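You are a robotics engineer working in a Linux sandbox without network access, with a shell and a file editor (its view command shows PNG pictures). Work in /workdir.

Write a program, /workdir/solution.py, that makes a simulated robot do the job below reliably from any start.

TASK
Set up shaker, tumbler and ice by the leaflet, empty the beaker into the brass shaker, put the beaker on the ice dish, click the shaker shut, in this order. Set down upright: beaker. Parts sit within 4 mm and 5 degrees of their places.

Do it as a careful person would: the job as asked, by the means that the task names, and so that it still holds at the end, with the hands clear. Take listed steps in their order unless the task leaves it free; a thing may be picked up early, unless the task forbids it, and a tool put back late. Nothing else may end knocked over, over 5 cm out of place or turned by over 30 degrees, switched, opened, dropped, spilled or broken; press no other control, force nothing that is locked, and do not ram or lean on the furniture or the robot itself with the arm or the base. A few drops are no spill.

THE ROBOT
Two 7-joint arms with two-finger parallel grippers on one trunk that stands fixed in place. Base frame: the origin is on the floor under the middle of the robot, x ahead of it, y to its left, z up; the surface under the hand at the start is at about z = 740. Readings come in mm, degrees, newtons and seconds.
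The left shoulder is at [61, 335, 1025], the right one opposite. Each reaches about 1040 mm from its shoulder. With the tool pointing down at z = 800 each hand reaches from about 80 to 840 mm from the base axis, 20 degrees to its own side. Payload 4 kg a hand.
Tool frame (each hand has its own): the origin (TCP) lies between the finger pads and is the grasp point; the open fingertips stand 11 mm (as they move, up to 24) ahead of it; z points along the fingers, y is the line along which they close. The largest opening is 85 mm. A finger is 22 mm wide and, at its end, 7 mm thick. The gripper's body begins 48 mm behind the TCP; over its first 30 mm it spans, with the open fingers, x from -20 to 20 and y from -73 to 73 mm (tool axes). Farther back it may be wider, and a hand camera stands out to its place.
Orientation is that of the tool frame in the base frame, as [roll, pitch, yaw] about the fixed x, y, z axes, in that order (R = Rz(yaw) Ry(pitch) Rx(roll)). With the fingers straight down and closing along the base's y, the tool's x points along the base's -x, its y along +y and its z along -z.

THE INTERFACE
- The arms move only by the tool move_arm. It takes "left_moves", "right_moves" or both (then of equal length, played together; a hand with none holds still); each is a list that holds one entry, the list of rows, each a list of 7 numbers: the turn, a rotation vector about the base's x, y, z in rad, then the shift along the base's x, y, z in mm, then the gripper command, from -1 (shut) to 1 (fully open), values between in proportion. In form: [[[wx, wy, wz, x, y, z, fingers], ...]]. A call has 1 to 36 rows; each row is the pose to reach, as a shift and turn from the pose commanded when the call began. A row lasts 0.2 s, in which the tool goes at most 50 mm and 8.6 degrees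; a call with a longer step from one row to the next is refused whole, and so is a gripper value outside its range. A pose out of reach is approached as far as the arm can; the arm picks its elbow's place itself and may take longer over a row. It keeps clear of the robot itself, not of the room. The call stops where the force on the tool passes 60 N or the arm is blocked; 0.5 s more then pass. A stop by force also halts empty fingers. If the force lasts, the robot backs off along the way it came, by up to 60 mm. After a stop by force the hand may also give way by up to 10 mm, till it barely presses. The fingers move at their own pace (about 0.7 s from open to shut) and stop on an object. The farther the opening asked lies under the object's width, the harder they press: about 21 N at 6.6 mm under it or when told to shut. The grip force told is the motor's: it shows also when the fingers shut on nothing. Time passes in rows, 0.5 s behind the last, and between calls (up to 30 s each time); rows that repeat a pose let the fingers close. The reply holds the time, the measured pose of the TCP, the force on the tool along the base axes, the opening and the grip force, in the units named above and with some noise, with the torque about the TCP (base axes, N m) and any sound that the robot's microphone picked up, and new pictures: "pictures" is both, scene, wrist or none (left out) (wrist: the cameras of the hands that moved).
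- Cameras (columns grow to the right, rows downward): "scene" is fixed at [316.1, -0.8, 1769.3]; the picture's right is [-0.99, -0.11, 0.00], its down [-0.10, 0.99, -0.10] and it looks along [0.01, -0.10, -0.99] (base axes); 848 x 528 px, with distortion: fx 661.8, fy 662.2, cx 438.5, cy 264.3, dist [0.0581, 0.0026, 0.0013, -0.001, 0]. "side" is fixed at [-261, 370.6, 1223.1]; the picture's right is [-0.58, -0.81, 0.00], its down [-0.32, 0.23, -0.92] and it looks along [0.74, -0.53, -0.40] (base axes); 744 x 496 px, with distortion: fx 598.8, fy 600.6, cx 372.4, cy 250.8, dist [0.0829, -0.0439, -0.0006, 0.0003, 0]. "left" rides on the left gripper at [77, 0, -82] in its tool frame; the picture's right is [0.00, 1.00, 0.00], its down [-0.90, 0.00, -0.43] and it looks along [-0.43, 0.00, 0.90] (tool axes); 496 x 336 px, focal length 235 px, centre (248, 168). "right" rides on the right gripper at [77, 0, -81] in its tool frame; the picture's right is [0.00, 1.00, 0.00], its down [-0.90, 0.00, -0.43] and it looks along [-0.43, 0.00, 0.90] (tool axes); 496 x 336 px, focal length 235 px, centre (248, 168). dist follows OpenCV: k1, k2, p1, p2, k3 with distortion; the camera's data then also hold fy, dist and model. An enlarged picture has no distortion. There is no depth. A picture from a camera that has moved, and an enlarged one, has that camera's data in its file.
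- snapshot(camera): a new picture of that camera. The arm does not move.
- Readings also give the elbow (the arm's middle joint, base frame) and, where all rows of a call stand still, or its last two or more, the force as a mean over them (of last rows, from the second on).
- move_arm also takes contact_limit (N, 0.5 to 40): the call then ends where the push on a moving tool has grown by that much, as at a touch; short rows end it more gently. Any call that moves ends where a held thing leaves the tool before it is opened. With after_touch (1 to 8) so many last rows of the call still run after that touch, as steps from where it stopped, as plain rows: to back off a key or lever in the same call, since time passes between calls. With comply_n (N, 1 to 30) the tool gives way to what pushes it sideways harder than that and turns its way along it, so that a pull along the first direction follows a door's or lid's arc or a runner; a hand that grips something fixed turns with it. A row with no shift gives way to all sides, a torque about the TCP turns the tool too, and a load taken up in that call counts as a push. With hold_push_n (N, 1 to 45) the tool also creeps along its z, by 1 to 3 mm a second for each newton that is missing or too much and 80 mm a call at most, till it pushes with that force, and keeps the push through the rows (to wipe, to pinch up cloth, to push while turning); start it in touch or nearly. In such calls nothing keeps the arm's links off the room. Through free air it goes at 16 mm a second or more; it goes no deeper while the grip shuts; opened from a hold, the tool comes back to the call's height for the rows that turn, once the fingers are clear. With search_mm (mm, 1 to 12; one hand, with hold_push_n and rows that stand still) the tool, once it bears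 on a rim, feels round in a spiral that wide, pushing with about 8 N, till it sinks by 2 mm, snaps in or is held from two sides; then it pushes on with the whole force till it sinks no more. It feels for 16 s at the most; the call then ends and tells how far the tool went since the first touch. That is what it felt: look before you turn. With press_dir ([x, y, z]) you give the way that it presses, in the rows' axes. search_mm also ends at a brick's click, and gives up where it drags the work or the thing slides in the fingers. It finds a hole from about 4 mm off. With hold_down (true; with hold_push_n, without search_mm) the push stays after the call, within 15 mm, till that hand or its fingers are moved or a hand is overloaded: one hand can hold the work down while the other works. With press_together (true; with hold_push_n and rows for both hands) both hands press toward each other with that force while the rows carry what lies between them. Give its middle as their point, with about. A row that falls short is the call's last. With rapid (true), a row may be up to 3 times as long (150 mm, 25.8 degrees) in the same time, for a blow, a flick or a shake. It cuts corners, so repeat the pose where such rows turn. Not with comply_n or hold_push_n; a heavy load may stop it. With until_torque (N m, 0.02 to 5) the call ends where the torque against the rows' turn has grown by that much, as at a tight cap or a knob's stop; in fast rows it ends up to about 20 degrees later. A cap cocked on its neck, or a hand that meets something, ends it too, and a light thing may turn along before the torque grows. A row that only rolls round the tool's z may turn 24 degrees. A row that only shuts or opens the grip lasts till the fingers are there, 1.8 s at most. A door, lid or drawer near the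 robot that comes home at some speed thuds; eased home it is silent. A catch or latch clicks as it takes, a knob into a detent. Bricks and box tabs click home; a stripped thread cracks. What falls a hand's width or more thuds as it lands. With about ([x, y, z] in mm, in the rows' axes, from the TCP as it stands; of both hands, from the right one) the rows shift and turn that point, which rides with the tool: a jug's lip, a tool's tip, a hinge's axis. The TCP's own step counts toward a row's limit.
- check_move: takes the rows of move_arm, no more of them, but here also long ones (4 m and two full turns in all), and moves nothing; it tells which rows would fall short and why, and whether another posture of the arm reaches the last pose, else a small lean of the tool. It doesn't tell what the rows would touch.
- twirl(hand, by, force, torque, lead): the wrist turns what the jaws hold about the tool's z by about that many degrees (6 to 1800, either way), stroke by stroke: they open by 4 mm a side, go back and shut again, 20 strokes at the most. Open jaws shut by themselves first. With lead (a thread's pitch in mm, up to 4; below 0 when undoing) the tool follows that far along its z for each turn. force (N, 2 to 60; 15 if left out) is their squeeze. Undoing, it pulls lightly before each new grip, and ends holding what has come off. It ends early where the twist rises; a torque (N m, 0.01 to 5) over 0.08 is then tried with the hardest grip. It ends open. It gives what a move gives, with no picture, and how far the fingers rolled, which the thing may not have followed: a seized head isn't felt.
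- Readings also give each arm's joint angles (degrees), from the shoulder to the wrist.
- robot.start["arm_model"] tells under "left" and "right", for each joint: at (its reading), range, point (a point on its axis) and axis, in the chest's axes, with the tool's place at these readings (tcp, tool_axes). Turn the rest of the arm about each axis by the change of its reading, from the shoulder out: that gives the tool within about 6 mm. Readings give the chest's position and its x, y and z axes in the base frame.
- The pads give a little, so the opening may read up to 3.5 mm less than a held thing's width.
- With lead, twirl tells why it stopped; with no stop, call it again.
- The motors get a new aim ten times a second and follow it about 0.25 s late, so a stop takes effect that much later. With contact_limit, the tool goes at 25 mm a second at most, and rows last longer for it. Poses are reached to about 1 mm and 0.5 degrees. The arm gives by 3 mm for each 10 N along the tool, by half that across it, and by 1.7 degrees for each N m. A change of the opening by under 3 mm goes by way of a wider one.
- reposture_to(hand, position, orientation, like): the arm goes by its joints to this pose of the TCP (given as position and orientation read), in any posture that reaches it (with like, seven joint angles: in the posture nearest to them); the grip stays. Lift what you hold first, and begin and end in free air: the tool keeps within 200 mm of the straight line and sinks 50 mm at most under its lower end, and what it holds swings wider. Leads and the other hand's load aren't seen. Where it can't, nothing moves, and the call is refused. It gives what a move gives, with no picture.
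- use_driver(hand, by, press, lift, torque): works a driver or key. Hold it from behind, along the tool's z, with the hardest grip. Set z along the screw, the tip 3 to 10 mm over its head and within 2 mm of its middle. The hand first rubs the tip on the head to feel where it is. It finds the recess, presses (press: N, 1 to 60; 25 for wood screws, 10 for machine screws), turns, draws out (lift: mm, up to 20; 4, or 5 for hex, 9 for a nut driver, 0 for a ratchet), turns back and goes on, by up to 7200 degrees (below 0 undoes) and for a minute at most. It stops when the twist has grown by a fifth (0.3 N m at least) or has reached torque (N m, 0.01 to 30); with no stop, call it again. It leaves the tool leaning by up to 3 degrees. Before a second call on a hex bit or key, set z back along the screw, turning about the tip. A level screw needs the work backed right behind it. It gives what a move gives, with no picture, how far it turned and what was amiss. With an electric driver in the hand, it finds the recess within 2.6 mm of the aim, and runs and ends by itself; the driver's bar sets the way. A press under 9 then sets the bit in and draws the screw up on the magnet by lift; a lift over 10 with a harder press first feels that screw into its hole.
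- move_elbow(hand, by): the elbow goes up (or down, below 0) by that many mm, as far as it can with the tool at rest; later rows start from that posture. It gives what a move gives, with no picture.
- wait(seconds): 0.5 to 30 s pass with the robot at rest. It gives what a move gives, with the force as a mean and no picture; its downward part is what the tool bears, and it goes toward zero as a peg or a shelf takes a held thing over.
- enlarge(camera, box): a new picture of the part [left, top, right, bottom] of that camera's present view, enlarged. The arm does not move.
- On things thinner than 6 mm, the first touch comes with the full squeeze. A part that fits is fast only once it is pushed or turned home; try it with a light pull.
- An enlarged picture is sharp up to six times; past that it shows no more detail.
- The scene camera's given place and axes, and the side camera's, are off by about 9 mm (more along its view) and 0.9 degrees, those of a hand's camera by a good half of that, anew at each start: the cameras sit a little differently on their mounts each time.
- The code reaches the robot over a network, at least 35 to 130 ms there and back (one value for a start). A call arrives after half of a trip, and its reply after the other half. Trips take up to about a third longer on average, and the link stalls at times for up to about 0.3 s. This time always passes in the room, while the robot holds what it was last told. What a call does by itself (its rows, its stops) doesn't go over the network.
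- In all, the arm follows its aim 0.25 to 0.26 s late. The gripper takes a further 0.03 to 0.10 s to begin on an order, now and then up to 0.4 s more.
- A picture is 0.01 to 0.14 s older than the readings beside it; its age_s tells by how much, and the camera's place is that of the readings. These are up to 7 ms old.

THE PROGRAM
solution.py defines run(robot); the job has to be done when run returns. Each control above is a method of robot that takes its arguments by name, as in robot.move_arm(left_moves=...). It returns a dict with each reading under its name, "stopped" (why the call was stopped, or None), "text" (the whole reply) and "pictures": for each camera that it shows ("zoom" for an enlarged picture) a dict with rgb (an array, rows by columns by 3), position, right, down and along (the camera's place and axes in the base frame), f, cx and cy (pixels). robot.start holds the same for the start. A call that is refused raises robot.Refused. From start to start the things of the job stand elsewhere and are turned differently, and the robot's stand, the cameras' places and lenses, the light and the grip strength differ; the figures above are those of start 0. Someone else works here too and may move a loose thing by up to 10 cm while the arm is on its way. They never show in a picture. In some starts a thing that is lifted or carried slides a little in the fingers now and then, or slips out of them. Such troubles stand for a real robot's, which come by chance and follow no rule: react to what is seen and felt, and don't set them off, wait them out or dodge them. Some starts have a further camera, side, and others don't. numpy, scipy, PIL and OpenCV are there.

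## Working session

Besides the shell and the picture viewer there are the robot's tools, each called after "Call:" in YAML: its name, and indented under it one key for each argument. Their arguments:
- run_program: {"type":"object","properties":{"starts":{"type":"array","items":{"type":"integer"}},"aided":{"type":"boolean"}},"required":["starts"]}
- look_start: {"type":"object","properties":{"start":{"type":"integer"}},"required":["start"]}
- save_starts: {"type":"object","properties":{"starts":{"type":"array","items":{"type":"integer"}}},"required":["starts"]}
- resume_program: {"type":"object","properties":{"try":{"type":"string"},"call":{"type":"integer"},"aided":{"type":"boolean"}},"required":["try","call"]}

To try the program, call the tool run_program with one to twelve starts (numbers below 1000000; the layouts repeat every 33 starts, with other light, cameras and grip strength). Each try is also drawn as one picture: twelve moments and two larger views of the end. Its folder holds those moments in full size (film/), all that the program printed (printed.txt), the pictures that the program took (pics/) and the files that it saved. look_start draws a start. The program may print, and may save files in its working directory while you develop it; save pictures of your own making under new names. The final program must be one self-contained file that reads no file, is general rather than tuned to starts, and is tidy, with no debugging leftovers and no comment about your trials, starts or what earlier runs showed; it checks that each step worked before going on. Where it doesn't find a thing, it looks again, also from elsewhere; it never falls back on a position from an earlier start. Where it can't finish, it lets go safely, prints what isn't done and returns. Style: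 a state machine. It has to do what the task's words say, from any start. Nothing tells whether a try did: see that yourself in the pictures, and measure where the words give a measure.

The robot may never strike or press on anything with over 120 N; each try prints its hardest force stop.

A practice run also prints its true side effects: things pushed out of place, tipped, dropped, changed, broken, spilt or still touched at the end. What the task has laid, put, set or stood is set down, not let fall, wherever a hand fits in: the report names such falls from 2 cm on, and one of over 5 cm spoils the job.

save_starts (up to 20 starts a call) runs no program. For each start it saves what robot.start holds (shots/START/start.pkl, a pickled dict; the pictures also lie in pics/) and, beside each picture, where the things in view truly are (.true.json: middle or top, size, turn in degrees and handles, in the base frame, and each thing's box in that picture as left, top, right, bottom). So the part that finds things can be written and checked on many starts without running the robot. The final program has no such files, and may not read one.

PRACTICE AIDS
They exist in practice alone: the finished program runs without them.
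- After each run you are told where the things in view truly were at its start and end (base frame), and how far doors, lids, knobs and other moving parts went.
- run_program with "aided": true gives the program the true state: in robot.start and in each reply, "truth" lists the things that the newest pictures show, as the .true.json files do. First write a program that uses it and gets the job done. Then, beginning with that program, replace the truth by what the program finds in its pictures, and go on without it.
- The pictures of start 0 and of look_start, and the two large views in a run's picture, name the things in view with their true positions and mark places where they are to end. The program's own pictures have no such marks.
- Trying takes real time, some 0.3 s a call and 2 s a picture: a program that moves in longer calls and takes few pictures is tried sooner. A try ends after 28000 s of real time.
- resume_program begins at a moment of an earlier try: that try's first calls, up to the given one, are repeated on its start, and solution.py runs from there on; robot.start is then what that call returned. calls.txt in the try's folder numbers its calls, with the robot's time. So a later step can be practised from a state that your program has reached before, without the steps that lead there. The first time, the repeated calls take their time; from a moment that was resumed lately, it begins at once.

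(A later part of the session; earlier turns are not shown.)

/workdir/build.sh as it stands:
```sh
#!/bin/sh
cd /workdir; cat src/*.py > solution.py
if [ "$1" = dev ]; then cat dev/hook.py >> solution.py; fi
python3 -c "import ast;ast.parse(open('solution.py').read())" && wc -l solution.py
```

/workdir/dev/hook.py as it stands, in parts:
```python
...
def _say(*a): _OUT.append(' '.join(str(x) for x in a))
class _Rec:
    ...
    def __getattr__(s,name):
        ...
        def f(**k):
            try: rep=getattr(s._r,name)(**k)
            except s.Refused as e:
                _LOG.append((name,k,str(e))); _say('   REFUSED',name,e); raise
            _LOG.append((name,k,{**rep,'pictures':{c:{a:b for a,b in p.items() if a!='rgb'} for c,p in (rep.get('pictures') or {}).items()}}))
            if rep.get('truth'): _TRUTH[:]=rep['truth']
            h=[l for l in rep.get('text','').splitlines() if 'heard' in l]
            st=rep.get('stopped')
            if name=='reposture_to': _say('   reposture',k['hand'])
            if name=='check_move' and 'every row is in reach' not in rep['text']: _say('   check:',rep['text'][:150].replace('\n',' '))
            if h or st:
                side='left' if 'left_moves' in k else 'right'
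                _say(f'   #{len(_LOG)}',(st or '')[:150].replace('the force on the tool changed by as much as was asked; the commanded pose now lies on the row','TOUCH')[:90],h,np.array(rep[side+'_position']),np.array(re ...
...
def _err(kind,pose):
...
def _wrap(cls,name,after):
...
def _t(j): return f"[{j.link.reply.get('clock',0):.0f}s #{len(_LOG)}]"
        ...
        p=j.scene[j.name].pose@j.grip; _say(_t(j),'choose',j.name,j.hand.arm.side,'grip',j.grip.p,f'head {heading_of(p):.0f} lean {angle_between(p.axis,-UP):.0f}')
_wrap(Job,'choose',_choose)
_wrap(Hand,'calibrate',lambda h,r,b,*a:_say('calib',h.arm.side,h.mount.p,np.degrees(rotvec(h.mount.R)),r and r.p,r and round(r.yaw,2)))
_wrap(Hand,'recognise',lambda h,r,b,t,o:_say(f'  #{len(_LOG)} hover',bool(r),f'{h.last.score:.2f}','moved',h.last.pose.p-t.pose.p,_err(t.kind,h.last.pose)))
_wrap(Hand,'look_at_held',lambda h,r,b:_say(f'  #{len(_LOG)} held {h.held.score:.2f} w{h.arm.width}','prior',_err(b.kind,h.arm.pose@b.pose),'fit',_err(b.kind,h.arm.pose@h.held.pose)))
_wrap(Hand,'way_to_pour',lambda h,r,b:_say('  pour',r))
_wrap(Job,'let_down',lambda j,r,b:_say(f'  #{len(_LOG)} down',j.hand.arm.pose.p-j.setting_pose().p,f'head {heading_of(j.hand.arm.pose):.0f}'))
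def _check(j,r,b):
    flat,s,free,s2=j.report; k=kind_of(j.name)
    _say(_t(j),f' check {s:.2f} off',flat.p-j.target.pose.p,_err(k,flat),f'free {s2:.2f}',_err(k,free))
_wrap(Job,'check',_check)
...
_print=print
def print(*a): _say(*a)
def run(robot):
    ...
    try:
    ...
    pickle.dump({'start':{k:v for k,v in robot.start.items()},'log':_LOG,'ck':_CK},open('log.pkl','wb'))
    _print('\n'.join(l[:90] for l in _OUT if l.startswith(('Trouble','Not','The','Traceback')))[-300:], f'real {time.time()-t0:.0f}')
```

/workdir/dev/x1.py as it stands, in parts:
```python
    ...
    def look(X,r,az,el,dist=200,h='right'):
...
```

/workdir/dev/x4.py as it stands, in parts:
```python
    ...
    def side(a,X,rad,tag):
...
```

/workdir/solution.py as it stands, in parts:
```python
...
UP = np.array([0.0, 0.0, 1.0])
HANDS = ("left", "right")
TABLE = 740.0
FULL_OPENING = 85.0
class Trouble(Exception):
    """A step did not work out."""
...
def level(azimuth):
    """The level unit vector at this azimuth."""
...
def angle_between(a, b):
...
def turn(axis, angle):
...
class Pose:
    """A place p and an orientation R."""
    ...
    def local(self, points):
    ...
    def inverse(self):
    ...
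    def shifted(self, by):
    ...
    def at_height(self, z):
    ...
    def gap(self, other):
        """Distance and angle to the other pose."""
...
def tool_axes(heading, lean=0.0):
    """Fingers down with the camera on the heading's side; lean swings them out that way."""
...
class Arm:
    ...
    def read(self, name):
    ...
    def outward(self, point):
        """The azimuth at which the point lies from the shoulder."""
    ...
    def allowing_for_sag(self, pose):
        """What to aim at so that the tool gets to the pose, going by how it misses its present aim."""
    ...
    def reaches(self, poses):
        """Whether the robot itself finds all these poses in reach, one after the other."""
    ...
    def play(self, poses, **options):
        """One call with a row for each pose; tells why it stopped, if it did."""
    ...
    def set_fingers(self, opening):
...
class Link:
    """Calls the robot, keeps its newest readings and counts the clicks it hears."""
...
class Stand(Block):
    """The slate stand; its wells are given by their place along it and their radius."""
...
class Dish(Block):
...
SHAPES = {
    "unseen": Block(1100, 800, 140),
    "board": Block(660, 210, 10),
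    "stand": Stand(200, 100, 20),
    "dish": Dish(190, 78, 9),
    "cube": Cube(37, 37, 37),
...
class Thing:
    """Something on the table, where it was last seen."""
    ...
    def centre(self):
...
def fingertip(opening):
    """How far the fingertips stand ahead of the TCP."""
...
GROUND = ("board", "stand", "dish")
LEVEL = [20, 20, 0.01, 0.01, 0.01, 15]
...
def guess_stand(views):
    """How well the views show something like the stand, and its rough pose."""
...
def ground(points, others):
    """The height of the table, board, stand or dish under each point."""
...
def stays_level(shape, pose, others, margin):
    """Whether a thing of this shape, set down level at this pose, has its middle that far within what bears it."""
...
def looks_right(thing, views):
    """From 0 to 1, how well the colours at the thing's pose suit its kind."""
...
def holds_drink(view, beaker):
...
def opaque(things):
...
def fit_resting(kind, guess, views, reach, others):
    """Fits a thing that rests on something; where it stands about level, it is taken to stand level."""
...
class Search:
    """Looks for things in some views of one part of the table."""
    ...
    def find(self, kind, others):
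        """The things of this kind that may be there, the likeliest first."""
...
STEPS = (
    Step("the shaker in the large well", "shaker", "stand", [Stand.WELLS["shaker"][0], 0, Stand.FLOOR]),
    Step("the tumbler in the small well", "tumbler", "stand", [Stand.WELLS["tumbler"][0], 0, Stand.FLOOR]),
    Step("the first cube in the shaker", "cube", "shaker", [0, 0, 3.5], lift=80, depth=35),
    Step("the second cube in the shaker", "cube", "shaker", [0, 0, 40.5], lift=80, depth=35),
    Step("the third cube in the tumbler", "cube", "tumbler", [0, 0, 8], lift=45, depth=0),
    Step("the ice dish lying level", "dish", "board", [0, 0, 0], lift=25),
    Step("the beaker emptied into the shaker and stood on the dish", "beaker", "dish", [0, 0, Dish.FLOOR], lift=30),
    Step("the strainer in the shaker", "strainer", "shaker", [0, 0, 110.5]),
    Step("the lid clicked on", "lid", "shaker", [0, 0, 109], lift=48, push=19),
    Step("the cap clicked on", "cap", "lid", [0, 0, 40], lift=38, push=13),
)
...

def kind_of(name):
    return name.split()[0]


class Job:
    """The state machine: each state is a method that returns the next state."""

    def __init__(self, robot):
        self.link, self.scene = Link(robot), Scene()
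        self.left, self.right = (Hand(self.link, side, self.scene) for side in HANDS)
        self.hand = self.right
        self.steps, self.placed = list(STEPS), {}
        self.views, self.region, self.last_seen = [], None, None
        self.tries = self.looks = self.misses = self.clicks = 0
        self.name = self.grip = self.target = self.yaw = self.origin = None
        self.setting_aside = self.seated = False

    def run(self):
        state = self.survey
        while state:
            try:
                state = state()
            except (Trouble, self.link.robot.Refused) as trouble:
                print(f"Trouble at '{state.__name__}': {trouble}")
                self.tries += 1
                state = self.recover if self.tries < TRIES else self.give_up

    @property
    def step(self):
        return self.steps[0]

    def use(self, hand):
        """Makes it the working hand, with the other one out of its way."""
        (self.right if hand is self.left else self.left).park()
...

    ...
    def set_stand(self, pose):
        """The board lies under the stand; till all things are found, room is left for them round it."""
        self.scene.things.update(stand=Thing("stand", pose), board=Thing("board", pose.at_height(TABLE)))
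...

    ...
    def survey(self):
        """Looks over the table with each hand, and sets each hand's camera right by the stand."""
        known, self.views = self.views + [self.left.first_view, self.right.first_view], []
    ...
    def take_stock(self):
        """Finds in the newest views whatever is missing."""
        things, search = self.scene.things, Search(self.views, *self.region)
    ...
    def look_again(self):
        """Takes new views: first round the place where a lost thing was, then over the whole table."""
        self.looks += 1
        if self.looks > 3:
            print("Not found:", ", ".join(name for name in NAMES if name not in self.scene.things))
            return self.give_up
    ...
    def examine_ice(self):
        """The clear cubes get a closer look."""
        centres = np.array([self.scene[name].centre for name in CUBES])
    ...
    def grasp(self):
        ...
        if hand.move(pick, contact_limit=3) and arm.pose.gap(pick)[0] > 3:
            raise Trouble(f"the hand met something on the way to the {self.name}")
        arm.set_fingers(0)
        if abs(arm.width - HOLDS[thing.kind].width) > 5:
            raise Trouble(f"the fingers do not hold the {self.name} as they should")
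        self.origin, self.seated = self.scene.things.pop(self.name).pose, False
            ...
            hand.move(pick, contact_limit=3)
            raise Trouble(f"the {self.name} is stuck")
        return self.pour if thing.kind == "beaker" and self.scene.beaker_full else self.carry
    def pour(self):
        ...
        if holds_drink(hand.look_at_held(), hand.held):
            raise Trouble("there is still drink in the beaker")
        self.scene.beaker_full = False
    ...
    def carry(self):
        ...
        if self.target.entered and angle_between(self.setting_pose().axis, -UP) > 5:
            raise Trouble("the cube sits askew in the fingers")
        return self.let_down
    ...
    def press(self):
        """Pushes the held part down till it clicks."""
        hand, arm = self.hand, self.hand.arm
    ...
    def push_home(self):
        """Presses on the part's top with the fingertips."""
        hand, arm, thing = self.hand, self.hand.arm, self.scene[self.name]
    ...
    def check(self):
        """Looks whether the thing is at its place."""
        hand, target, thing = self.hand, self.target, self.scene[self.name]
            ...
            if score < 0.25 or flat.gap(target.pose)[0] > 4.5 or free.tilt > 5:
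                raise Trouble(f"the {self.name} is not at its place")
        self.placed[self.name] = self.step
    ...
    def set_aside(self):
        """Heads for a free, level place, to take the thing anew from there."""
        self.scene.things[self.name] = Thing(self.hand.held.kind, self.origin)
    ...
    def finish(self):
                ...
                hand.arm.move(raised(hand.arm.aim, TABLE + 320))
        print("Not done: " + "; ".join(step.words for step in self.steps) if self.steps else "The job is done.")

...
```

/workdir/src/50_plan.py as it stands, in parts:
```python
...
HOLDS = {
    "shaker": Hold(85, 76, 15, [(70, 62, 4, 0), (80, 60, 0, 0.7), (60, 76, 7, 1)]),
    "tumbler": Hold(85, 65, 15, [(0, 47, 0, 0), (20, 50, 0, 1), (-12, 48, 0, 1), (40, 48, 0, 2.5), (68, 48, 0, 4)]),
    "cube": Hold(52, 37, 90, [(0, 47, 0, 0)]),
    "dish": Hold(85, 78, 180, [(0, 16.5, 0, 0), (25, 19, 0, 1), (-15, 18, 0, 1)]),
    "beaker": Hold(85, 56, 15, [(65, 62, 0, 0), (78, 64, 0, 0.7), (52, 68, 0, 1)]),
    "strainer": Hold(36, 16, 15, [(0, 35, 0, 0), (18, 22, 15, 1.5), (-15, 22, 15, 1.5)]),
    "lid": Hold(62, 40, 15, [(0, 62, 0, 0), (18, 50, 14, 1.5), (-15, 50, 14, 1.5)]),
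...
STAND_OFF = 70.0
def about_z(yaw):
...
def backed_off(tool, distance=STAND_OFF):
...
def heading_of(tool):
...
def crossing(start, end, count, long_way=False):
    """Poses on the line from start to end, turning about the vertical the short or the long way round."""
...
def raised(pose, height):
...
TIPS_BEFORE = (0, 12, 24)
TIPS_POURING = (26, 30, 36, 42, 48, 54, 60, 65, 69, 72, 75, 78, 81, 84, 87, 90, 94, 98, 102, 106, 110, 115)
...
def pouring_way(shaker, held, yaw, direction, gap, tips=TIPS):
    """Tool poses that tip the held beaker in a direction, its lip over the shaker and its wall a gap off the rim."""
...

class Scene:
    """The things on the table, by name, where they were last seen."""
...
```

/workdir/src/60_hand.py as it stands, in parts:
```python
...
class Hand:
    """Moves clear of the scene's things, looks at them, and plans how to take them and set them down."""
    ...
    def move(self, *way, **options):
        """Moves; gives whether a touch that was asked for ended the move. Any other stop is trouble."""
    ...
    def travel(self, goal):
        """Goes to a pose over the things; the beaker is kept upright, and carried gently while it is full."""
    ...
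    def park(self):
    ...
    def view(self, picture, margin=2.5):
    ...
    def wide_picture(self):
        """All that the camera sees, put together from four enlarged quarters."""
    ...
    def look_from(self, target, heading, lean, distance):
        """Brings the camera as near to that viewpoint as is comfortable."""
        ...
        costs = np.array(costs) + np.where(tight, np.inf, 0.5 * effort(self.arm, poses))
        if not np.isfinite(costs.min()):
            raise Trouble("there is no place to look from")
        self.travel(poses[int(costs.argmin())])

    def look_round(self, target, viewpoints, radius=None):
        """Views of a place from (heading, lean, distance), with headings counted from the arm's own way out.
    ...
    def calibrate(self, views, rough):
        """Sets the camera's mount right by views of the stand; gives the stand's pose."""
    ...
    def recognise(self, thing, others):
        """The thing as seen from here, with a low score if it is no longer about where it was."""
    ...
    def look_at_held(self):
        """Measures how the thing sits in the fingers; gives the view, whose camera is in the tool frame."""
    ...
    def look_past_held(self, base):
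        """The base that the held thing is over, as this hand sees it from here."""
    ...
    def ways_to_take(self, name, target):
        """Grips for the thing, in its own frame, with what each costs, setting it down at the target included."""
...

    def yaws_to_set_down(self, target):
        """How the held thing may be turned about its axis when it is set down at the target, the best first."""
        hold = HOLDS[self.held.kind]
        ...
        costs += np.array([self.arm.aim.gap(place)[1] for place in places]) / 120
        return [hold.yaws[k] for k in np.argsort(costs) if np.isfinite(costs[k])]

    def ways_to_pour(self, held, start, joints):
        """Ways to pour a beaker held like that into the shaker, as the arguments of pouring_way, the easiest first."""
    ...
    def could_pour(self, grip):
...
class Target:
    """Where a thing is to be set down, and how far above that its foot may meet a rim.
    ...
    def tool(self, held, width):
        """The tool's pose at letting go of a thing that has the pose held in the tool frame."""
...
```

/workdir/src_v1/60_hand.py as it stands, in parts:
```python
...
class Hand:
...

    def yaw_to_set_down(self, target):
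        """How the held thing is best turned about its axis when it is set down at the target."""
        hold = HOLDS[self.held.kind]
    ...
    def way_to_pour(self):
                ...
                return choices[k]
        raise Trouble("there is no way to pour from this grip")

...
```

```bash
cd /workdir && python3 - <<'EOF'
def sub(path,old,new,count=1):
    s=open(path).read(); assert s.count(old)>=1,(path,old); open(path,'w').write(s.replace(old,new,count))
sub('src/60_hand.py','''    def yaws_to_set_down(self, target):
        """How the held thing may be turned about its axis when it is set down at the target, the best first."""''','''    def yaw_to_set_down(self, target):
        """How the held thing is best turned about its axis when it is set down at the target."""''')
sub('src/60_hand.py','''        return [hold.yaws[k] for k in np.argsort(costs) if np.isfinite(costs[k])]
''','''        if not np.isfinite(costs.min()):
            raise Trouble(f"there is no room to set the {self.held.kind} down")
        return hold.yaws[int(costs.argmin())]
''')
s=open('src/50_plan.py').read()
i=s.index('class Scene:')
s=s[:i]+'''def kind_of(name):
    return name.split()[0]


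class Scene:
    """The things on the table, by name, where they were last seen."""

    def __init__(self):
        self.things, self.beaker_full = {}, True

    def __getitem__(self, name):
        return self.things[name]

    def others(self, *names):
        return [thing for name, thing in self.things.items() if name not in names]

    def free_place(self, name, near, within, room):
        """The nearest level place on the board or the table that leaves that much room round the thing."""
        stand, shape = self["stand"].pose, SHAPES[kind_of(name)]
        loose, skin = self.others(name, "board"), shape.skin()
        shifts = [np.array([x, y, 0.0]) for x, y in product(range(-within, within + 1, 6), repeat=2)]
        for shift in sorted((a for a in shifts if np.linalg.norm(a) <= within), key=np.linalg.norm):
            pose = Pose(near.p + shift, turn(UP, near.yaw))
            pose = pose.at_height(ground(pose.p, [self["board"]])[0])
            in_reach = (np.abs(stand.local(pose.p)[:2]) < (420, 160)).all()
            nearby = (other for other in loose if np.linalg.norm(other.centre - pose.p) < other.size + 2 * shape.radius + room)
            if in_reach and all(other.distance(pose(skin)).min() > room for other in nearby):
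                if stays_level(shape, pose, self.others(name), 16):
                    return pose
        return None


'''
open('src/50_plan.py','w').write(s)
EOF
cat > src/70_job.py <<'EOF'


# ---------------------------------------------------------------- the job

class Step:
    """Putting a thing of some kind on or in a base; steps of one stage may be done in any order.

    The seat is where its foot belongs in the base's frame, and rim how far above that the foot may catch.
    The fingertips go at most depth below a vessel's rim. A part that clicks home is pushed with up to push.
    """

    def __init__(self, stage, words, kind, base, seat, rim, depth=None, push=0.0):
        self.stage, self.words, self.kind, self.base, self.seat = stage, words, kind, base, Pose(seat)
        self.rim, self.depth, self.push = rim, depth, push


STEPS = (
    Step(1, "the shaker in the large well", "shaker", "stand", [Stand.WELLS["shaker"][0], 0, Stand.FLOOR], 12),
    Step(1, "the tumbler in the small well", "tumbler", "stand", [Stand.WELLS["tumbler"][0], 0, Stand.FLOOR], 12),
    Step(2, "the first cube in the shaker", "cube", "shaker", [0, 0, 3.5], 63, depth=35),
    Step(3, "the second cube in the shaker", "cube", "shaker", [0, 0, 40.5], 63, depth=35),
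    Step(4, "the third cube in the tumbler", "cube", "tumbler", [0, 0, 8], 25, depth=0),
    Step(5, "the ice dish lying level", "dish", "board", [0, 0, 0], 5),
    Step(6, "the beaker emptied into the shaker and stood on the dish", "beaker", "dish", [0, 0, Dish.FLOOR], 5),
    Step(7, "the strainer in the shaker", "strainer", "shaker", [0, 0, 110.5], 8),
    Step(8, "the lid clicked on", "lid", "shaker", [0, 0, 109], 9, push=19),
    Step(9, "the cap clicked on", "cap", "lid", [0, 0, 40], 18, push=13),
)
CUBES = ("cube 1", "cube 2", "cube 3")
NAMES = ("leaflet", "dish", "shaker", "beaker", "lid", "strainer", "tumbler", "cap") + CUBES
TRIES = 8
NUDGES = [np.zeros(3)] + [size * level(a + more) for size, more in ((1.5, 0), (2.8, 30)) for a in (0, 180, 60, 240, 120, 300)]

# Viewpoints are (heading, lean, distance). Those over the table come after a place,
# given from the stand and out to the hand's own side.
OVER_THE_TABLE = (((20, 310), 80, 15, 390), ((-50, 220), 0, 0, 390), ((100, 260), 0, 25, 400))
OVER_IT_AGAIN = (((-90, 340), 30, 10, 340), ((130, 340), 60, 25, 340), ((130, 110), -20, 25, 340), ((-90, 110), -40, 20, 340))
ROUND_THE_STAND = ((-80, 42, 300), (0, 32, 300), (80, 15, 300))
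ROUND_A_PLACE = ((70, 0, 280), (0, 35, 280), (-70, 30, 280))
FROM_ABOVE = ((0, 11.3, 240),)
FROM_TWO_SIDES = ((40, 32, 230), (-40, 32, 230))


def level_gap(a, b):
    return float(np.linalg.norm((a - b)[:2]))


class Job:
    """The state machine: each state is a method that returns the next state."""

    def __init__(self, robot):
        self.link, self.scene = Link(robot), Scene()
        self.left, self.right = (Hand(self.link, side, self.scene) for side in HANDS)
        self.hand = self.right
        self.steps, self.placed = list(STEPS), []
        self.views, self.region, self.last_seen = [], None, None
        self.tries = self.looks = self.misses = self.clicks_before = 0
        self.name = self.grip = self.target = self.yaw = self.origin = None
        self.setting_aside = self.seated = False

    def run(self):
        state = self.survey
        while state:
            try:
                state = state()
            except (Trouble, self.link.robot.Refused) as trouble:
                state = self.retry(trouble, self.recover)

    def retry(self, why, state):
        """That state, as long as there are tries left for the step."""
        print(f"Trouble: {why}")
        self.tries += 1
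        return state if self.tries < TRIES else self.give_up

    @property
    def step(self):
        return self.steps[0]

    @property
    def clicked(self):
        return self.step.push > 0 and self.link.clicks > self.clicks_before

    def use(self, hand):
        """Makes it the working hand, with the other one out of its way."""
        (self.right if hand is self.left else self.left).park()
        self.hand = hand
        return hand

    def nearer_hand(self, point):
        return self.use(self.left if point[1] > self.scene["stand"].pose.p[1] else self.right)

    # finding the things

    def set_stand(self, pose):
        """The board lies under the stand; till all things are found, room is left for them round it."""
        self.scene.things.update(stand=Thing("stand", pose), board=Thing("board", pose.at_height(TABLE)))
        self.scene.things["unseen"] = Thing("unseen", pose.at_height(TABLE))

    def over_the_table(self, hand, viewpoints):
        views, middle = [], self.scene["stand"].pose.p
        for (ahead, out), heading, lean, distance in viewpoints:
            hand.look_from(middle + [ahead, out * hand.arm.sign, 10], heading * hand.arm.sign, lean, distance)
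            views.append(hand.view(hand.wide_picture(), 7))
        return views

    def survey(self):
        """Looks over the table with each hand, and sets each hand's camera right by the stand."""
        known, self.views = self.views + [self.left.first_view, self.right.first_view], []
        self.set_stand(max((guess_stand([view]) for view in known), key=lambda guess: guess[0])[1])
        self.scene.things["leaflet"] = Thing("leaflet", Pose(self.scene["board"].pose.p + [200, 0, 0]))
        for hand in (self.right, self.left):
            self.use(hand)
            views = self.over_the_table(hand, OVER_THE_TABLE)
            views += hand.look_round(self.scene["stand"].centre, ROUND_THE_STAND)
            self.views += views
            self.set_stand(hand.calibrate(views, self.scene["stand"].pose))
        del self.scene.things["leaflet"]
        self.region = (self.scene["stand"].pose.p + [50, 0, 0], np.array([290, 480]))
        return self.take_stock

    def take_stock(self):
        """Finds in the newest views whatever is missing."""
        things, search = self.scene.things, Search(self.views, *self.region)
        things.pop("unseen", None)
        missing = [name for name in NAMES if name not in things]
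        for kind in dict.fromkeys(map(kind_of, missing)):
            names = [name for name in missing if kind_of(name) == kind]
            if kind == "cube" and "dish" in things and self.looks == 0:
                search = Search(self.views, things["dish"].centre, 200)
            lost = self.name in names and self.last_seen is not None
            hints = [self.last_seen, Pose(self.last_seen.p), self.origin or self.last_seen] if lost else []
            found = search.find(kind, self.scene.others(), hints)
            if lost and kind != "cube" and level_gap(self.last_seen.p, self.target.pose.p) < 60:
                found = sorted(found + [self.seen_at_target(self.views)], key=lambda thing: -thing.score)
            sure = (0.15 if kind == "leaflet" else 0.36) * (1 - 0.08 * self.looks)
            things.update((name, thing) for name, thing in zip(names, found) if thing.score > sure)
        if any(name not in things for name in NAMES):
            return self.look_again
        self.looks, self.last_seen = 0, None
        return self.examine_ice if set(CUBES) <= set(missing) else self.choose

    def seen_at_target(self, views):
        """The thing in hand as it may lie on its target, out of true."""
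        kind = kind_of(self.name)
        pose, hiding = self.target.pose.shifted(5 * UP), opaque(self.scene.others(self.name, *self.placed))
        for reach in (14, 4):
            pose, score = fit_pose(SHAPES[kind], pose, views, reach, hiding)
        seen = Thing(kind, pose)
        seen.score = score * looks_right(seen, views)
        return seen

    def look_again(self):
        """Takes new views: first round the place where a lost thing was, then over the whole table."""
        self.looks += 1
        if self.looks > 4:
            print("Not found:", ", ".join(name for name in NAMES if name not in self.scene.things))
            return self.give_up
        self.set_stand(self.scene["stand"].pose)
        if self.last_seen is not None and self.looks == 1:
            place = np.append(self.last_seen.p[:2], np.clip(self.last_seen.p[2], TABLE + 25, TABLE + 80))
            self.views, self.region = self.nearer_hand(place).look_round(place, ROUND_A_PLACE), (place, 190)
            self.forget_what_has_moved(place)
            return self.take_stock
        viewpoints = OVER_THE_TABLE if self.looks == 3 else OVER_IT_AGAIN
        for hand in (self.hand, self.right if self.hand is self.left else self.left):
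            self.views = self.views[-9:] + self.over_the_table(self.use(hand), viewpoints)
        self.region = (self.scene["stand"].pose.p + [50, 0, 0], np.array([290, 540]))
        return self.take_stock

    def forget_what_has_moved(self, place):
        """What has moved one thing may have moved its neighbours."""
        for name in self.loose("leaflet"):
            thing = self.scene[name]
            if level_gap(thing.centre, place) < 130:
                seen = fit_resting(thing.kind, thing.pose, self.views, 4, self.scene.others(name, "unseen"))
                if seen.score < 0.55 * min(thing.score, 0.6):
                    del self.scene.things[name]

    def examine_ice(self):
        """The clear cubes get a closer look."""
        centres = np.array([self.scene[name].centre for name in CUBES])
        middle = centres.mean(0)
        radius = np.linalg.norm(centres - middle, axis=1).max() + 30
        views = self.nearer_hand(middle).look_round(middle, ROUND_A_PLACE, radius) + self.views
        for name in CUBES:
            self.scene.things[name] = fit_resting("cube", self.scene[name].pose, views, 7, self.scene.others(name))
        return self.choose

    def loose(self, *but):
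        """The names of the things that are on the table and not yet at their places."""
        return [name for name in NAMES if name in self.scene.things and name not in (*self.placed, *but)]

    def lose(self, pose):
        """Goes to look for the thing in hand, round the pose where it last was."""
        self.scene.things.pop(self.name, None)
        self.last_seen, self.seated = pose, False
        return self.look_again

    # one step: choose, approach, grasp, (pour,) carry, let down, (press,) release, check, (push home)

    def target_for(self, step):
        base = self.scene[step.base]
        if step.kind == "dish":
            dish = self.scene["dish"].pose
            steady = dish.tilt < 3 and stays_level(SHAPES["dish"], dish, self.scene.others("dish"), 12)
            return Target(dish if steady else self.scene.free_place("dish", dish, 42, 4) or dish)
        if step.depth is None:
            return Target(base.pose @ step.seat, step.rim)
        inside = [name for name in self.placed if name in CUBES]
        return Target(base.pose @ step.seat, step.rim, base.pose.p[2] + base.shape.height - step.depth, [step.base] + inside)

    def choose_grip(self, names):
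        """Chooses one of the things, the hand and the grip; after a failure, chance has a say in it."""
        ways = [(cost + 0.5 * (hand is not self.hand), name, hand, grip) for name in names
                for hand in (self.left, self.right) for cost, grip in hand.ways_to_take(name, self.target)]
        chance = np.random.default_rng(self.tries).uniform(0, 1.5 * max(0, self.tries - 1), len(ways))
        for k in np.argsort([way[0] for way in ways] + chance)[:30]:
            _, name, hand, grip = ways[k]
            if not self.to_be_poured(name) or hand.could_pour(grip):
                self.name, self.grip = name, grip
                self.use(hand)
                return True
        return False

    def to_be_poured(self, name):
        return name == "beaker" and self.scene.beaker_full and not self.setting_aside

    def choose(self):
        """Chooses the next step, and how to take its thing."""
        if not self.steps:
            return self.finish
        self.name, self.setting_aside, self.seated = None, False, False
        for step in [step for step in self.steps if step.stage == self.step.stage]:
            self.steps.insert(0, self.steps.pop(self.steps.index(step)))
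            self.target = self.target_for(step)
            if step.kind == "dish" and (self.target.pose is self.scene["dish"].pose or self.tries > 3):
                self.name, self.target, self.seated = "dish", Target(self.scene["dish"].pose), True
                return self.check
            if self.choose_grip([name for name in self.loose() if kind_of(name) == step.kind]):
                return self.approach
        return self.retry(f"there is no room to handle the {self.step.kind}", self.make_room)

    def make_room(self):
        """Sets aside the loose thing that is nearest to the step's thing or to its target; failing that, the thing itself."""
        own = next(name for name in self.loose() if kind_of(name) == self.step.kind)
        crowded = np.vstack([pose(SHAPES[self.step.kind].skin()) for pose in (self.scene[own].pose, self.target.pose)])
        gaps = {name: self.scene[name].distance(crowded).min() for name in self.loose("leaflet", "dish", own)}
        self.setting_aside = True
        for name in sorted((name for name in gaps if gaps[name] < 50), key=gaps.get) + [own]:
            place = self.scene.free_place(name, self.scene[name].pose, 240, 55)
            if place and (place.gap(self.scene[name].pose)[0] > 10 or self.scene[name].pose.tilt > 6):
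                self.target = Target(place)
                if self.choose_grip([name]):
                    return self.approach
        self.name = own
        return self.lose(self.scene[own].pose)

    def approach(self):
        """Goes over the thing, then nearer, and makes sure each time that it is still there."""
        hand, thing = self.hand, self.scene[self.name]
        hand.arm.opening = HOLDS[thing.kind].opening
        hover = backed_off(thing.pose @ self.grip)
        overhead = raised(hover, thing.centre[2] + thing.size + 35)
        for pose in (overhead, hover) if overhead.p[2] > hover.p[2] + 10 else (hover,):
            hand.travel(pose)
            seen = hand.recognise(thing, self.scene.others(self.name))
            if seen.score < 0.28:
                return self.retry(f"the {self.name} is not where it was", self.lose(thing.pose))
        self.scene.things[self.name] = seen
        return self.choose if seen.pose.gap(thing.pose)[0] > 5 else self.grasp

    def grasp(self):
        hand, arm, thing = self.hand, self.hand.arm, self.scene[self.name]
        pick = arm.allowing_for_sag(thing.pose @ self.grip)
        hand.move(backed_off(pick, STAND_OFF - 12), speed=60)
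        if hand.move(pick, contact_limit=3) and arm.pose.gap(pick)[0] > 3:
            raise Trouble(f"the hand met something on the way to the {self.name}")
        arm.set_fingers(0)
        if abs(arm.width - HOLDS[thing.kind].width) > 5:
            raise Trouble(f"the fingers do not hold the {self.name} as they should")
        self.origin, self.misses = self.scene.things.pop(self.name).pose, 0
        hand.held = Thing(thing.kind, self.grip.inverse())
        if hand.move(arm.aim.shifted(25 * UP), contact_limit=14):
            self.target, self.setting_aside, self.seated = Target(self.origin), True, True
            hand.move(pick, contact_limit=3)
            raise Trouble(f"the {self.name} is stuck")
        return self.pour if self.to_be_poured(self.name) else self.carry

    def pour(self):
        hand, arm, shaker = self.hand, self.hand.arm, self.scene["shaker"]
        hand.look_at_held()
        for choice in hand.ways_to_pour(hand.held, arm.aim, arm.joints)[:15]:
            way = pouring_way(shaker, hand.held, *choice)
            if arm.reaches(crossing(raised(arm.aim, way[0].p[2]), way[0], 4) + way):
                break
        else:
            raise Trouble("there is no way to pour from this grip")
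        hand.travel(way[0])
        hand.look_at_held()
        way = pouring_way(shaker, hand.held, *choice)
        if not arm.reaches(way):
            raise Trouble("the arm cannot pour from here")
        try:
            hand.move(*way[:len(TIPS_BEFORE)], speed=80, spin=15, gently=True)
            stopped = arm.play(pouring_way(shaker, hand.held, *choice, TIPS_POURING) + way[-1:] * 12)
            if stopped:
                raise Trouble(stopped)
        finally:
            reached = int(np.argmin([arm.pose.gap(pose)[1] for pose in way]))
            hand.move(*way[reached::-1], speed=120, spin=25, gently=True)
        if holds_drink(hand.look_at_held(), hand.held):
            raise Trouble("there is still drink in the beaker")
        self.scene.beaker_full = False
        return self.carry

    def setting_pose(self):
        held = self.hand.held
        return self.target.tool(held.pose @ about_z(self.yaw), HOLDS[held.kind].width)

    def carry(self):
        """Brings the thing over its target, and measures both from there."""
        hand, step = self.hand, self.step
        self.yaw = hand.yaw_to_set_down(self.target)
        hand.travel(self.setting_pose().shifted(self.target.lift * UP))
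        hand.look_at_held()
        if not self.setting_aside and self.scene[step.base].kind not in GROUND:
            self.scene.things[step.base] = hand.look_past_held(self.scene[step.base])
            self.target = self.target_for(step)
        if self.target.entered and angle_between(self.setting_pose().axis, -UP) > 6:
            raise Trouble("the cube sits askew in the fingers")
        return self.let_down

    def let_down(self):
        """Lowers the thing till it touches; where it lands on a rim, it tries again a little to one side."""
        hand, arm, target = self.hand, self.hand.arm, self.target
        place = self.setting_pose()
        place = place.shifted(turn(UP, heading_of(place)) @ NUDGES[self.misses])
        hand.move(arm.allowing_for_sag(place).shifted((target.rim + 13) * UP), speed=40, spin=20, rest=1)
        for height, speed in ((target.rim + 4, 15), (6, 25), (0, 10)) if target.entered else ((target.rim + 4, 15), (-8, 6)):
            if hand.move(arm.allowing_for_sag(place).shifted(height * UP), speed=speed, contact_limit=2.5):
                break
        if arm.pose.p[2] - place.p[2] < (15 if target.entered else 5.5):
            self.seated = True
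            return self.press if self.step.push and not self.setting_aside else self.release
        self.misses += 1
        if target.entered or self.misses == len(NUDGES):
            raise Trouble(f"the {self.name} catches on something above its place")
        hand.move(arm.aim.shifted(12 * UP), speed=40, rest=1)
        hand.look_at_held()
        return self.let_down

    def press(self):
        """Pushes the held part down till it clicks."""
        hand, arm = self.hand, self.hand.arm
        if not self.clicked:
            hand.move(arm.aim.shifted(-12 * UP), speed=5, contact_limit=self.step.push)
            hand.move(arm.pose)
        return self.release

    def release(self):
        hand, arm, target = self.hand, self.hand.arm, self.target
        kind, hand.held = hand.held.kind, None
        self.scene.things[self.name] = Thing(kind, target.pose)
        arm.set_fingers(HOLDS[kind].width + 5 if target.entered else HOLDS[kind].opening)
        hand.move(backed_off(arm.aim), speed=70, rest=1)
        return self.lose(target.pose) if self.setting_aside else self.check

    def check(self):
        """Looks whether the thing is at its place."""
        hand, target = self.hand, self.target
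        thing = self.scene.things[self.name] = Thing(self.step.kind, target.pose)
        hand.arm.opening = FULL_OPENING
        views = hand.look_round(thing.centre, FROM_ABOVE if target.entered else FROM_TWO_SIDES, thing.size + 10)
        hiding = opaque(self.scene.others(self.name, *self.placed))
        flat = Thing(thing.kind, *fit_pose(thing.shape, target.pose, views, 9 if target.entered else 5, hiding, LEVEL))
        free = Thing(thing.kind, *fit_pose(thing.shape, flat.pose, views, 8 if target.entered else 3, hiding))
        if target.entered:
            in_place = max(flat.score, free.score) > 0.33
        else:
            true = flat.pose.gap(target.pose)[0] < 4 and angle_between(free.pose.axis, target.pose.axis) < 5
            in_place = true and flat.score > 0.25
        if in_place:
            self.scene.things[self.name] = flat
        elif not self.clicked:
            return self.retry(f"the {self.name} is not at its place", self.lose(target.pose))
        return self.push_home if self.step.push and not self.clicked else self.next_step

    def push_home(self):
        """Presses on the part's top with the fingertips."""
        hand, arm, thing = self.hand, self.hand.arm, self.scene[self.name]
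        arm.opening = 32 if thing.kind == "lid" else 12
        top = Pose(thing.pose.p + (thing.shape.height + fingertip(arm.opening)) * UP, tool_axes(arm.outward(thing.centre)))
        hand.travel(top.shifted(30 * UP))
        hand.move(arm.allowing_for_sag(top).shifted(-16 * UP), speed=6, contact_limit=32)
        hand.move(top.shifted(50 * UP), speed=70)
        return self.check if self.clicked else self.retry(f"the {self.name} does not click", self.lose(thing.pose))

    def next_step(self):
        print("Done:", self.steps.pop(0).words)
        self.placed.append(self.name)
        self.name, self.origin, self.tries, self.clicks_before = None, None, 0, self.link.clicks
        return self.choose

    # when something went wrong, and the end

    def recover(self):
        """Gets the hand clear, and goes on from wherever the thing is now."""
        hand, arm = self.hand, self.hand.arm
        if self.region is None:
            return self.survey
        if hand.holds:
            if self.seated:
                return self.release
            arm.move(raised(arm.aim, min(arm.aim.p[2] + 40, TABLE + 240)), speed=60)
            return self.set_aside
        if hand.held:
            self.scene.things[self.name], hand.held = Thing(hand.held.kind, arm.pose @ hand.held.pose), None
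        if arm.opening < 1 and arm.width > 3:
            arm.set_fingers(arm.width + 16)
        if arm.pose.p[2] < TABLE + 200:
            arm.move(backed_off(arm.aim), speed=70)
        arm.opening = FULL_OPENING
        if self.name not in self.scene.things:
            return self.look_again
        thing = self.scene[self.name]
        in_vessel = self.target.entered and level_gap(thing.centre, self.target.pose.p) < 25
        return self.check if (self.seated or in_vessel or self.clicked) and not self.setting_aside else self.lose(thing.pose)

    def set_aside(self):
        """Heads for a free, level place, to take the thing anew from there."""
        place = self.scene.free_place(self.name, self.origin, 150, 30)
        self.target, self.setting_aside, self.misses = Target(place or self.origin), True, 0
        return self.carry

    def give_up(self):
        """Sets down what is held, at a free place or else right below, and lets go."""
        hand, arm = self.hand, self.hand.arm
        try:
            if hand.holds and not self.seated:
                for state in (self.set_aside, self.carry, self.let_down):
                    state()
        except (Trouble, self.link.robot.Refused) as trouble:
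            print(f"Trouble: {trouble}")
        if hand.holds and not self.seated:
            arm.move(arm.aim.at_height(TABLE), speed=25, contact_limit=4)
        if arm.opening < 1:
            hand.held = None
            arm.set_fingers(arm.width + 16)
            arm.move(backed_off(arm.aim), speed=70)
        return self.finish

    def finish(self):
        for hand in (self.hand, self.left, self.right):
            try:
                hand.park()
            except (Trouble, self.link.robot.Refused):
                hand.arm.move(raised(hand.arm.aim, TABLE + 300))
        print("Not done: " + "; ".join(step.words for step in self.steps) if self.steps else "The job is done.")


def run(robot):
    Job(robot).run()
EOF
python3 - <<'EOF'
s=open('/workdir/dev/hook.py').read()
s=s.replace('''f'{h.last.score:.2f}','moved',h.last.pose.p-t.pose.p,_err(t.kind,h.last.pose)))''','''f'{r.score:.2f}','moved',r.pose.p-t.pose.p,_err(t.kind,r.pose)))''').replace("hover',bool(r),","hover',")
s=s.replace('''_wrap(Hand,'way_to_pour',lambda h,r,b:_say('  pour',r))''','''_wrap(Hand,'ways_to_pour',lambda h,r,b,*a:_say('  pour',len(r),np.array(r[:1])))
_wrap(Hand,'look_past_held',lambda h,r,b,t:_say(f'     base {r.score:.2f}',r.pose.p-t.pose.p,_err(t.kind,r.pose)))''')
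s=s.replace('''def _check(j,r,b):
    flat,s,free,s2=j.report; k=kind_of(j.name)
    _say(_t(j),f' check {s:.2f} off',flat.p-j.target.pose.p,_err(k,flat),f'free {s2:.2f}',_err(k,free))''','''_FITS=[]; _fp=fit_pose
def fit_pose(*a,**k):
    r=_fp(*a,**k); _FITS[:]=_FITS[-1:]+[r]; return r
def _check(j,r,b):
    (flat,s),(free,s2)=_FITS; k=kind_of(j.name)
    _say(_t(j),f' check {s:.2f} off',flat.p-j.target.pose.p,_err(k,flat),f'free {s2:.2f}',_err(k,free))''')
s=s.replace("_wrap(Job,'choose',_choose)","_wrap(Job,'choose',_choose); _wrap(Job,'make_room',_choose)")
s=s.replace("if h or st:","if h or (st and 'as much as was asked' not in st):")
s=s.replace("f'head {heading_of(j.hand.arm.pose):.0f}'))","f'head {heading_of(j.hand.arm.pose):.0f} miss {j.misses}',j.hand.arm.force))")
s=s.replace("""    _print('\\n'.join(l[:90] for l in _OUT if l.startswith(('Trouble','Not','The','Traceback')))[-300:], f'real {time.time()-t0:.0f}')""","""    import resource
    _print('\\n'.join(l[:70] for l in _OUT if l.startswith(('Trouble','Not','The','Traceback')))[-300:], f'real {time.time()-t0:.0f} mem {resource.getrusage(0).ru_maxrss>>10}')""")
open('/workdir/dev/hook.py','w').write(s)
EOF
./build.sh dev; python3 -m pyflakes solution.py 2>/dev/null | head; cat dev/t9.py; time python3 dev/t9.py 2>&1 | tail -30 | cut -c1-200
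```

```text
2075 solution.py
exec(open('dev/lib.py').read())
ims=[]
for s in sys.argv[1:]:
    t0=time.time(); st,views,ice,T=prepare(s); print('==',s,st.p,round(time.time()-t0,1))
    S=Search(views,st.p+[50,0,0],np.array([280,470]))
    others=[Thing('stand',st),Thing('board',st.at_height(740))]
    for kind in('leaflet','dish','shaker','beaker','lid','strainer','tumbler','cap','cube'):
        if kind=='cube': S=Search(views,others[3].centre,190)
        t0=time.time(); keep=S.find(kind,others); n=3 if kind=='cube' else 1
        o=''
        for f in keep[:n]:
            t=min(T.get(kind,[{'centre':[0,0,0],'tilt':0,'yaw':0}]),key=lambda t:np.linalg.norm(f.centre-t['centre']))
            o+=f" {f.score:.2f} err {(f.centre-t['centre']).round(1)} tilt {f.pose.tilt:.0f}/{t['tilt']}"+(f" yaw {wrap(f.pose.yaw-t['yaw'],90):.1f}" if kind in('cube','dish','leaflet') else '')
            others.append(f)
        print(kind,o,'next',[round(float(f.score),2) for f in keep[n:n+2]],round(time.time()-t0,1))
        if kind=='leaflet':
            p,sc=fit_pose(SHAPES[kind],keep[0].pose,views,10,(),[10,10,.1,.1,10,5]); print('   free',p.p-keep[0].pose.p,np.degrees(rotvec(p.R@keep[0].pose.R.T)),sc)
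            c=[crop(v,keep[:1],260,300) for v in views]; ims+=[a for a in c if a is not None][:1]
mont(ims,5)
Traceback (most recent call last):
  File "/workdir/dev/t9.py", line 19, in <module>
    mont(ims,5)
    ~~~~^^^^^^^
  File "<string>", line 16, in mont
ValueError: max() iterable argument is empty
real	0m2.049s
user	0m0.939s
sys	0m0.434s
```

```bash
cd /workdir && python3 - <<'EOF'
def sub(path,old,new,count=1):
    s=open(path).read(); assert s.count(old)>=1,(path,old); open(path,'w').write(s.replace(old,new,count))
sub('src/70_job.py','''                state = self.retry(trouble, self.recover)
''','''                last_resort = {self.give_up: self.finish, self.finish: None}
                state = last_resort.get(state, self.retry(trouble, self.recover))
''')
sub('src/70_job.py','return self.examine_ice if set(CUBES) <= set(missing) else self.choose','return self.choose if self.target else self.examine_ice')
EOF
./build.sh dev; time python3 dev/t9.py 6 33 45 2>&1 | tail -36 | cut -c1-200
```

```text
2076 solution.py
== 6 [518.44 -68.92 750.  ] 2.8
leaflet  0.45 err [-55.4  -3.2 -66.7] tilt 0/0 yaw -0.4 next [0.42, 0.39] 0.8
   free [-3.34 -1.18  6.33] [-0.05  8.4   0.15] 0.580488816098131
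dish  0.70 err [ 0.4 -0.5  0.5] tilt 0/0 yaw 0.3 next [] 1.4
shaker  0.54 err [-0.3  0.6  1.1] tilt 0/0 next [0.04] 10.2
beaker  0.62 err [-0.9  0.4 -0.3] tilt 0/0 next [0.19, 0.13] 0.5
lid  0.57 err [-0.9  0.6  0.4] tilt 7/8 next [0.0] 1.3
strainer  0.65 err [0.2 0.9 0.5] tilt 0/0 next [0.08] 0.8
tumbler  0.59 err [-0.1  0.9  1.1] tilt 13/12 next [] 0.8
cap  0.60 err [-0.3  1.2 -0.2] tilt 0/0 next [0.0] 0.4
cube  0.49 err [-0.2  0.9 -0.1] tilt 2/0 yaw 0.6 0.41 err [ 0.  -0.5  0.5] tilt 0/0 yaw -0.3 0.39 err [0.1 0.6 0.5] tilt 0/0 yaw 0.1 next [0.28, 0.26] 3.6
== 33 [ 369.18 -120.72  750.  ] 1.9
leaflet  0.24 err [-53.6  -9.9 -66.7] tilt 0/0 yaw -0.2 next [0.2, 0.2] 0.7
   free [-1.96  0.64  3.6 ] [0.1  4.97 0.49] 0.5045210583079689
dish  0.75 err [-0.2 -0.6  0.5] tilt 0/0 yaw 0.0 next [0.26] 1.2
shaker  0.49 err [ 2.6 -0.5 -0.1] tilt 57/57 next [0.0] 7.1
beaker  0.66 err [ 0.6  0.4 -0.3] tilt 0/0 next [0.46, 0.13] 0.8
lid  0.60 err [ 1.2 -0.3 -0. ] tilt 0/0 next [0.0, 0.0] 1.4
strainer  0.68 err [ 1.4 -0.3 -0. ] tilt 10/10 next [0.08] 1.3
tumbler  0.60 err [ 1.3 -0.4 -0.2] tilt 0/0 next [] 0.9
cap  0.59 err [ 1.4  0.1 -0.2] tilt 0/0 next [0.0, 0.0] 0.7
cube  0.58 err [ 1.2 -0.3  0.5] tilt 0/0 yaw -1.6 0.56 err [1.  0.1 0.5] tilt 0/0 yaw -0.4 0.55 err [ 1.4 -0.2  0.5] tilt 0/0 yaw -1.6 next [0.16] 3.6
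== 45 [ 417.69 -170.71  750.  ] 1.2
leaflet  0.61 err [-55.2  -1.8 -66.7] tilt 0/0 yaw 0.4 next [0.6, 0.58] 0.9
   free [ 0.16 -0.48 -0.24] [-0.18 -0.52 -0.11] 0.6031510864305504
dish  0.62 err [ 1.7 -1.5  0.5] tilt 0/0 yaw -0.2 next [0.15] 0.9
shaker  0.53 err [ 0.7 -0.9  0.7] tilt 0/0 next [0.17] 9.1
beaker  0.64 err [ 1.4 -0.7 -0.4] tilt 0/0 next [0.17, 0.15] 0.7
lid  0.57 err [-0.4 -0.7 -1.3] tilt 8/7 next [0.0, 0.0] 1.3
strainer  0.62 err [-0.1 -1.1  0.1] tilt 2/2 next [0.08] 0.7
tumbler  0.65 err [ 0.1 -0.7 -0.3] tilt 0/0 next [] 0.9
cap  0.61 err [ 0.  -0.5 -0.2] tilt 0/0 next [0.0, 0.0] 0.5
cube  0.51 err [ 0.  -0.9 -0.3] tilt 0/0 yaw 1.0 0.45 err [-0.3 -0.2 -3.5] tilt 0/13 yaw 1.2 0.42 err [ 2.8 -1.6  0.9] tilt 6/14 yaw 0.9 next [0.33, 0.29] 3.6
real	1m2.905s
user	0m58.509s
sys	0m3.893s
```

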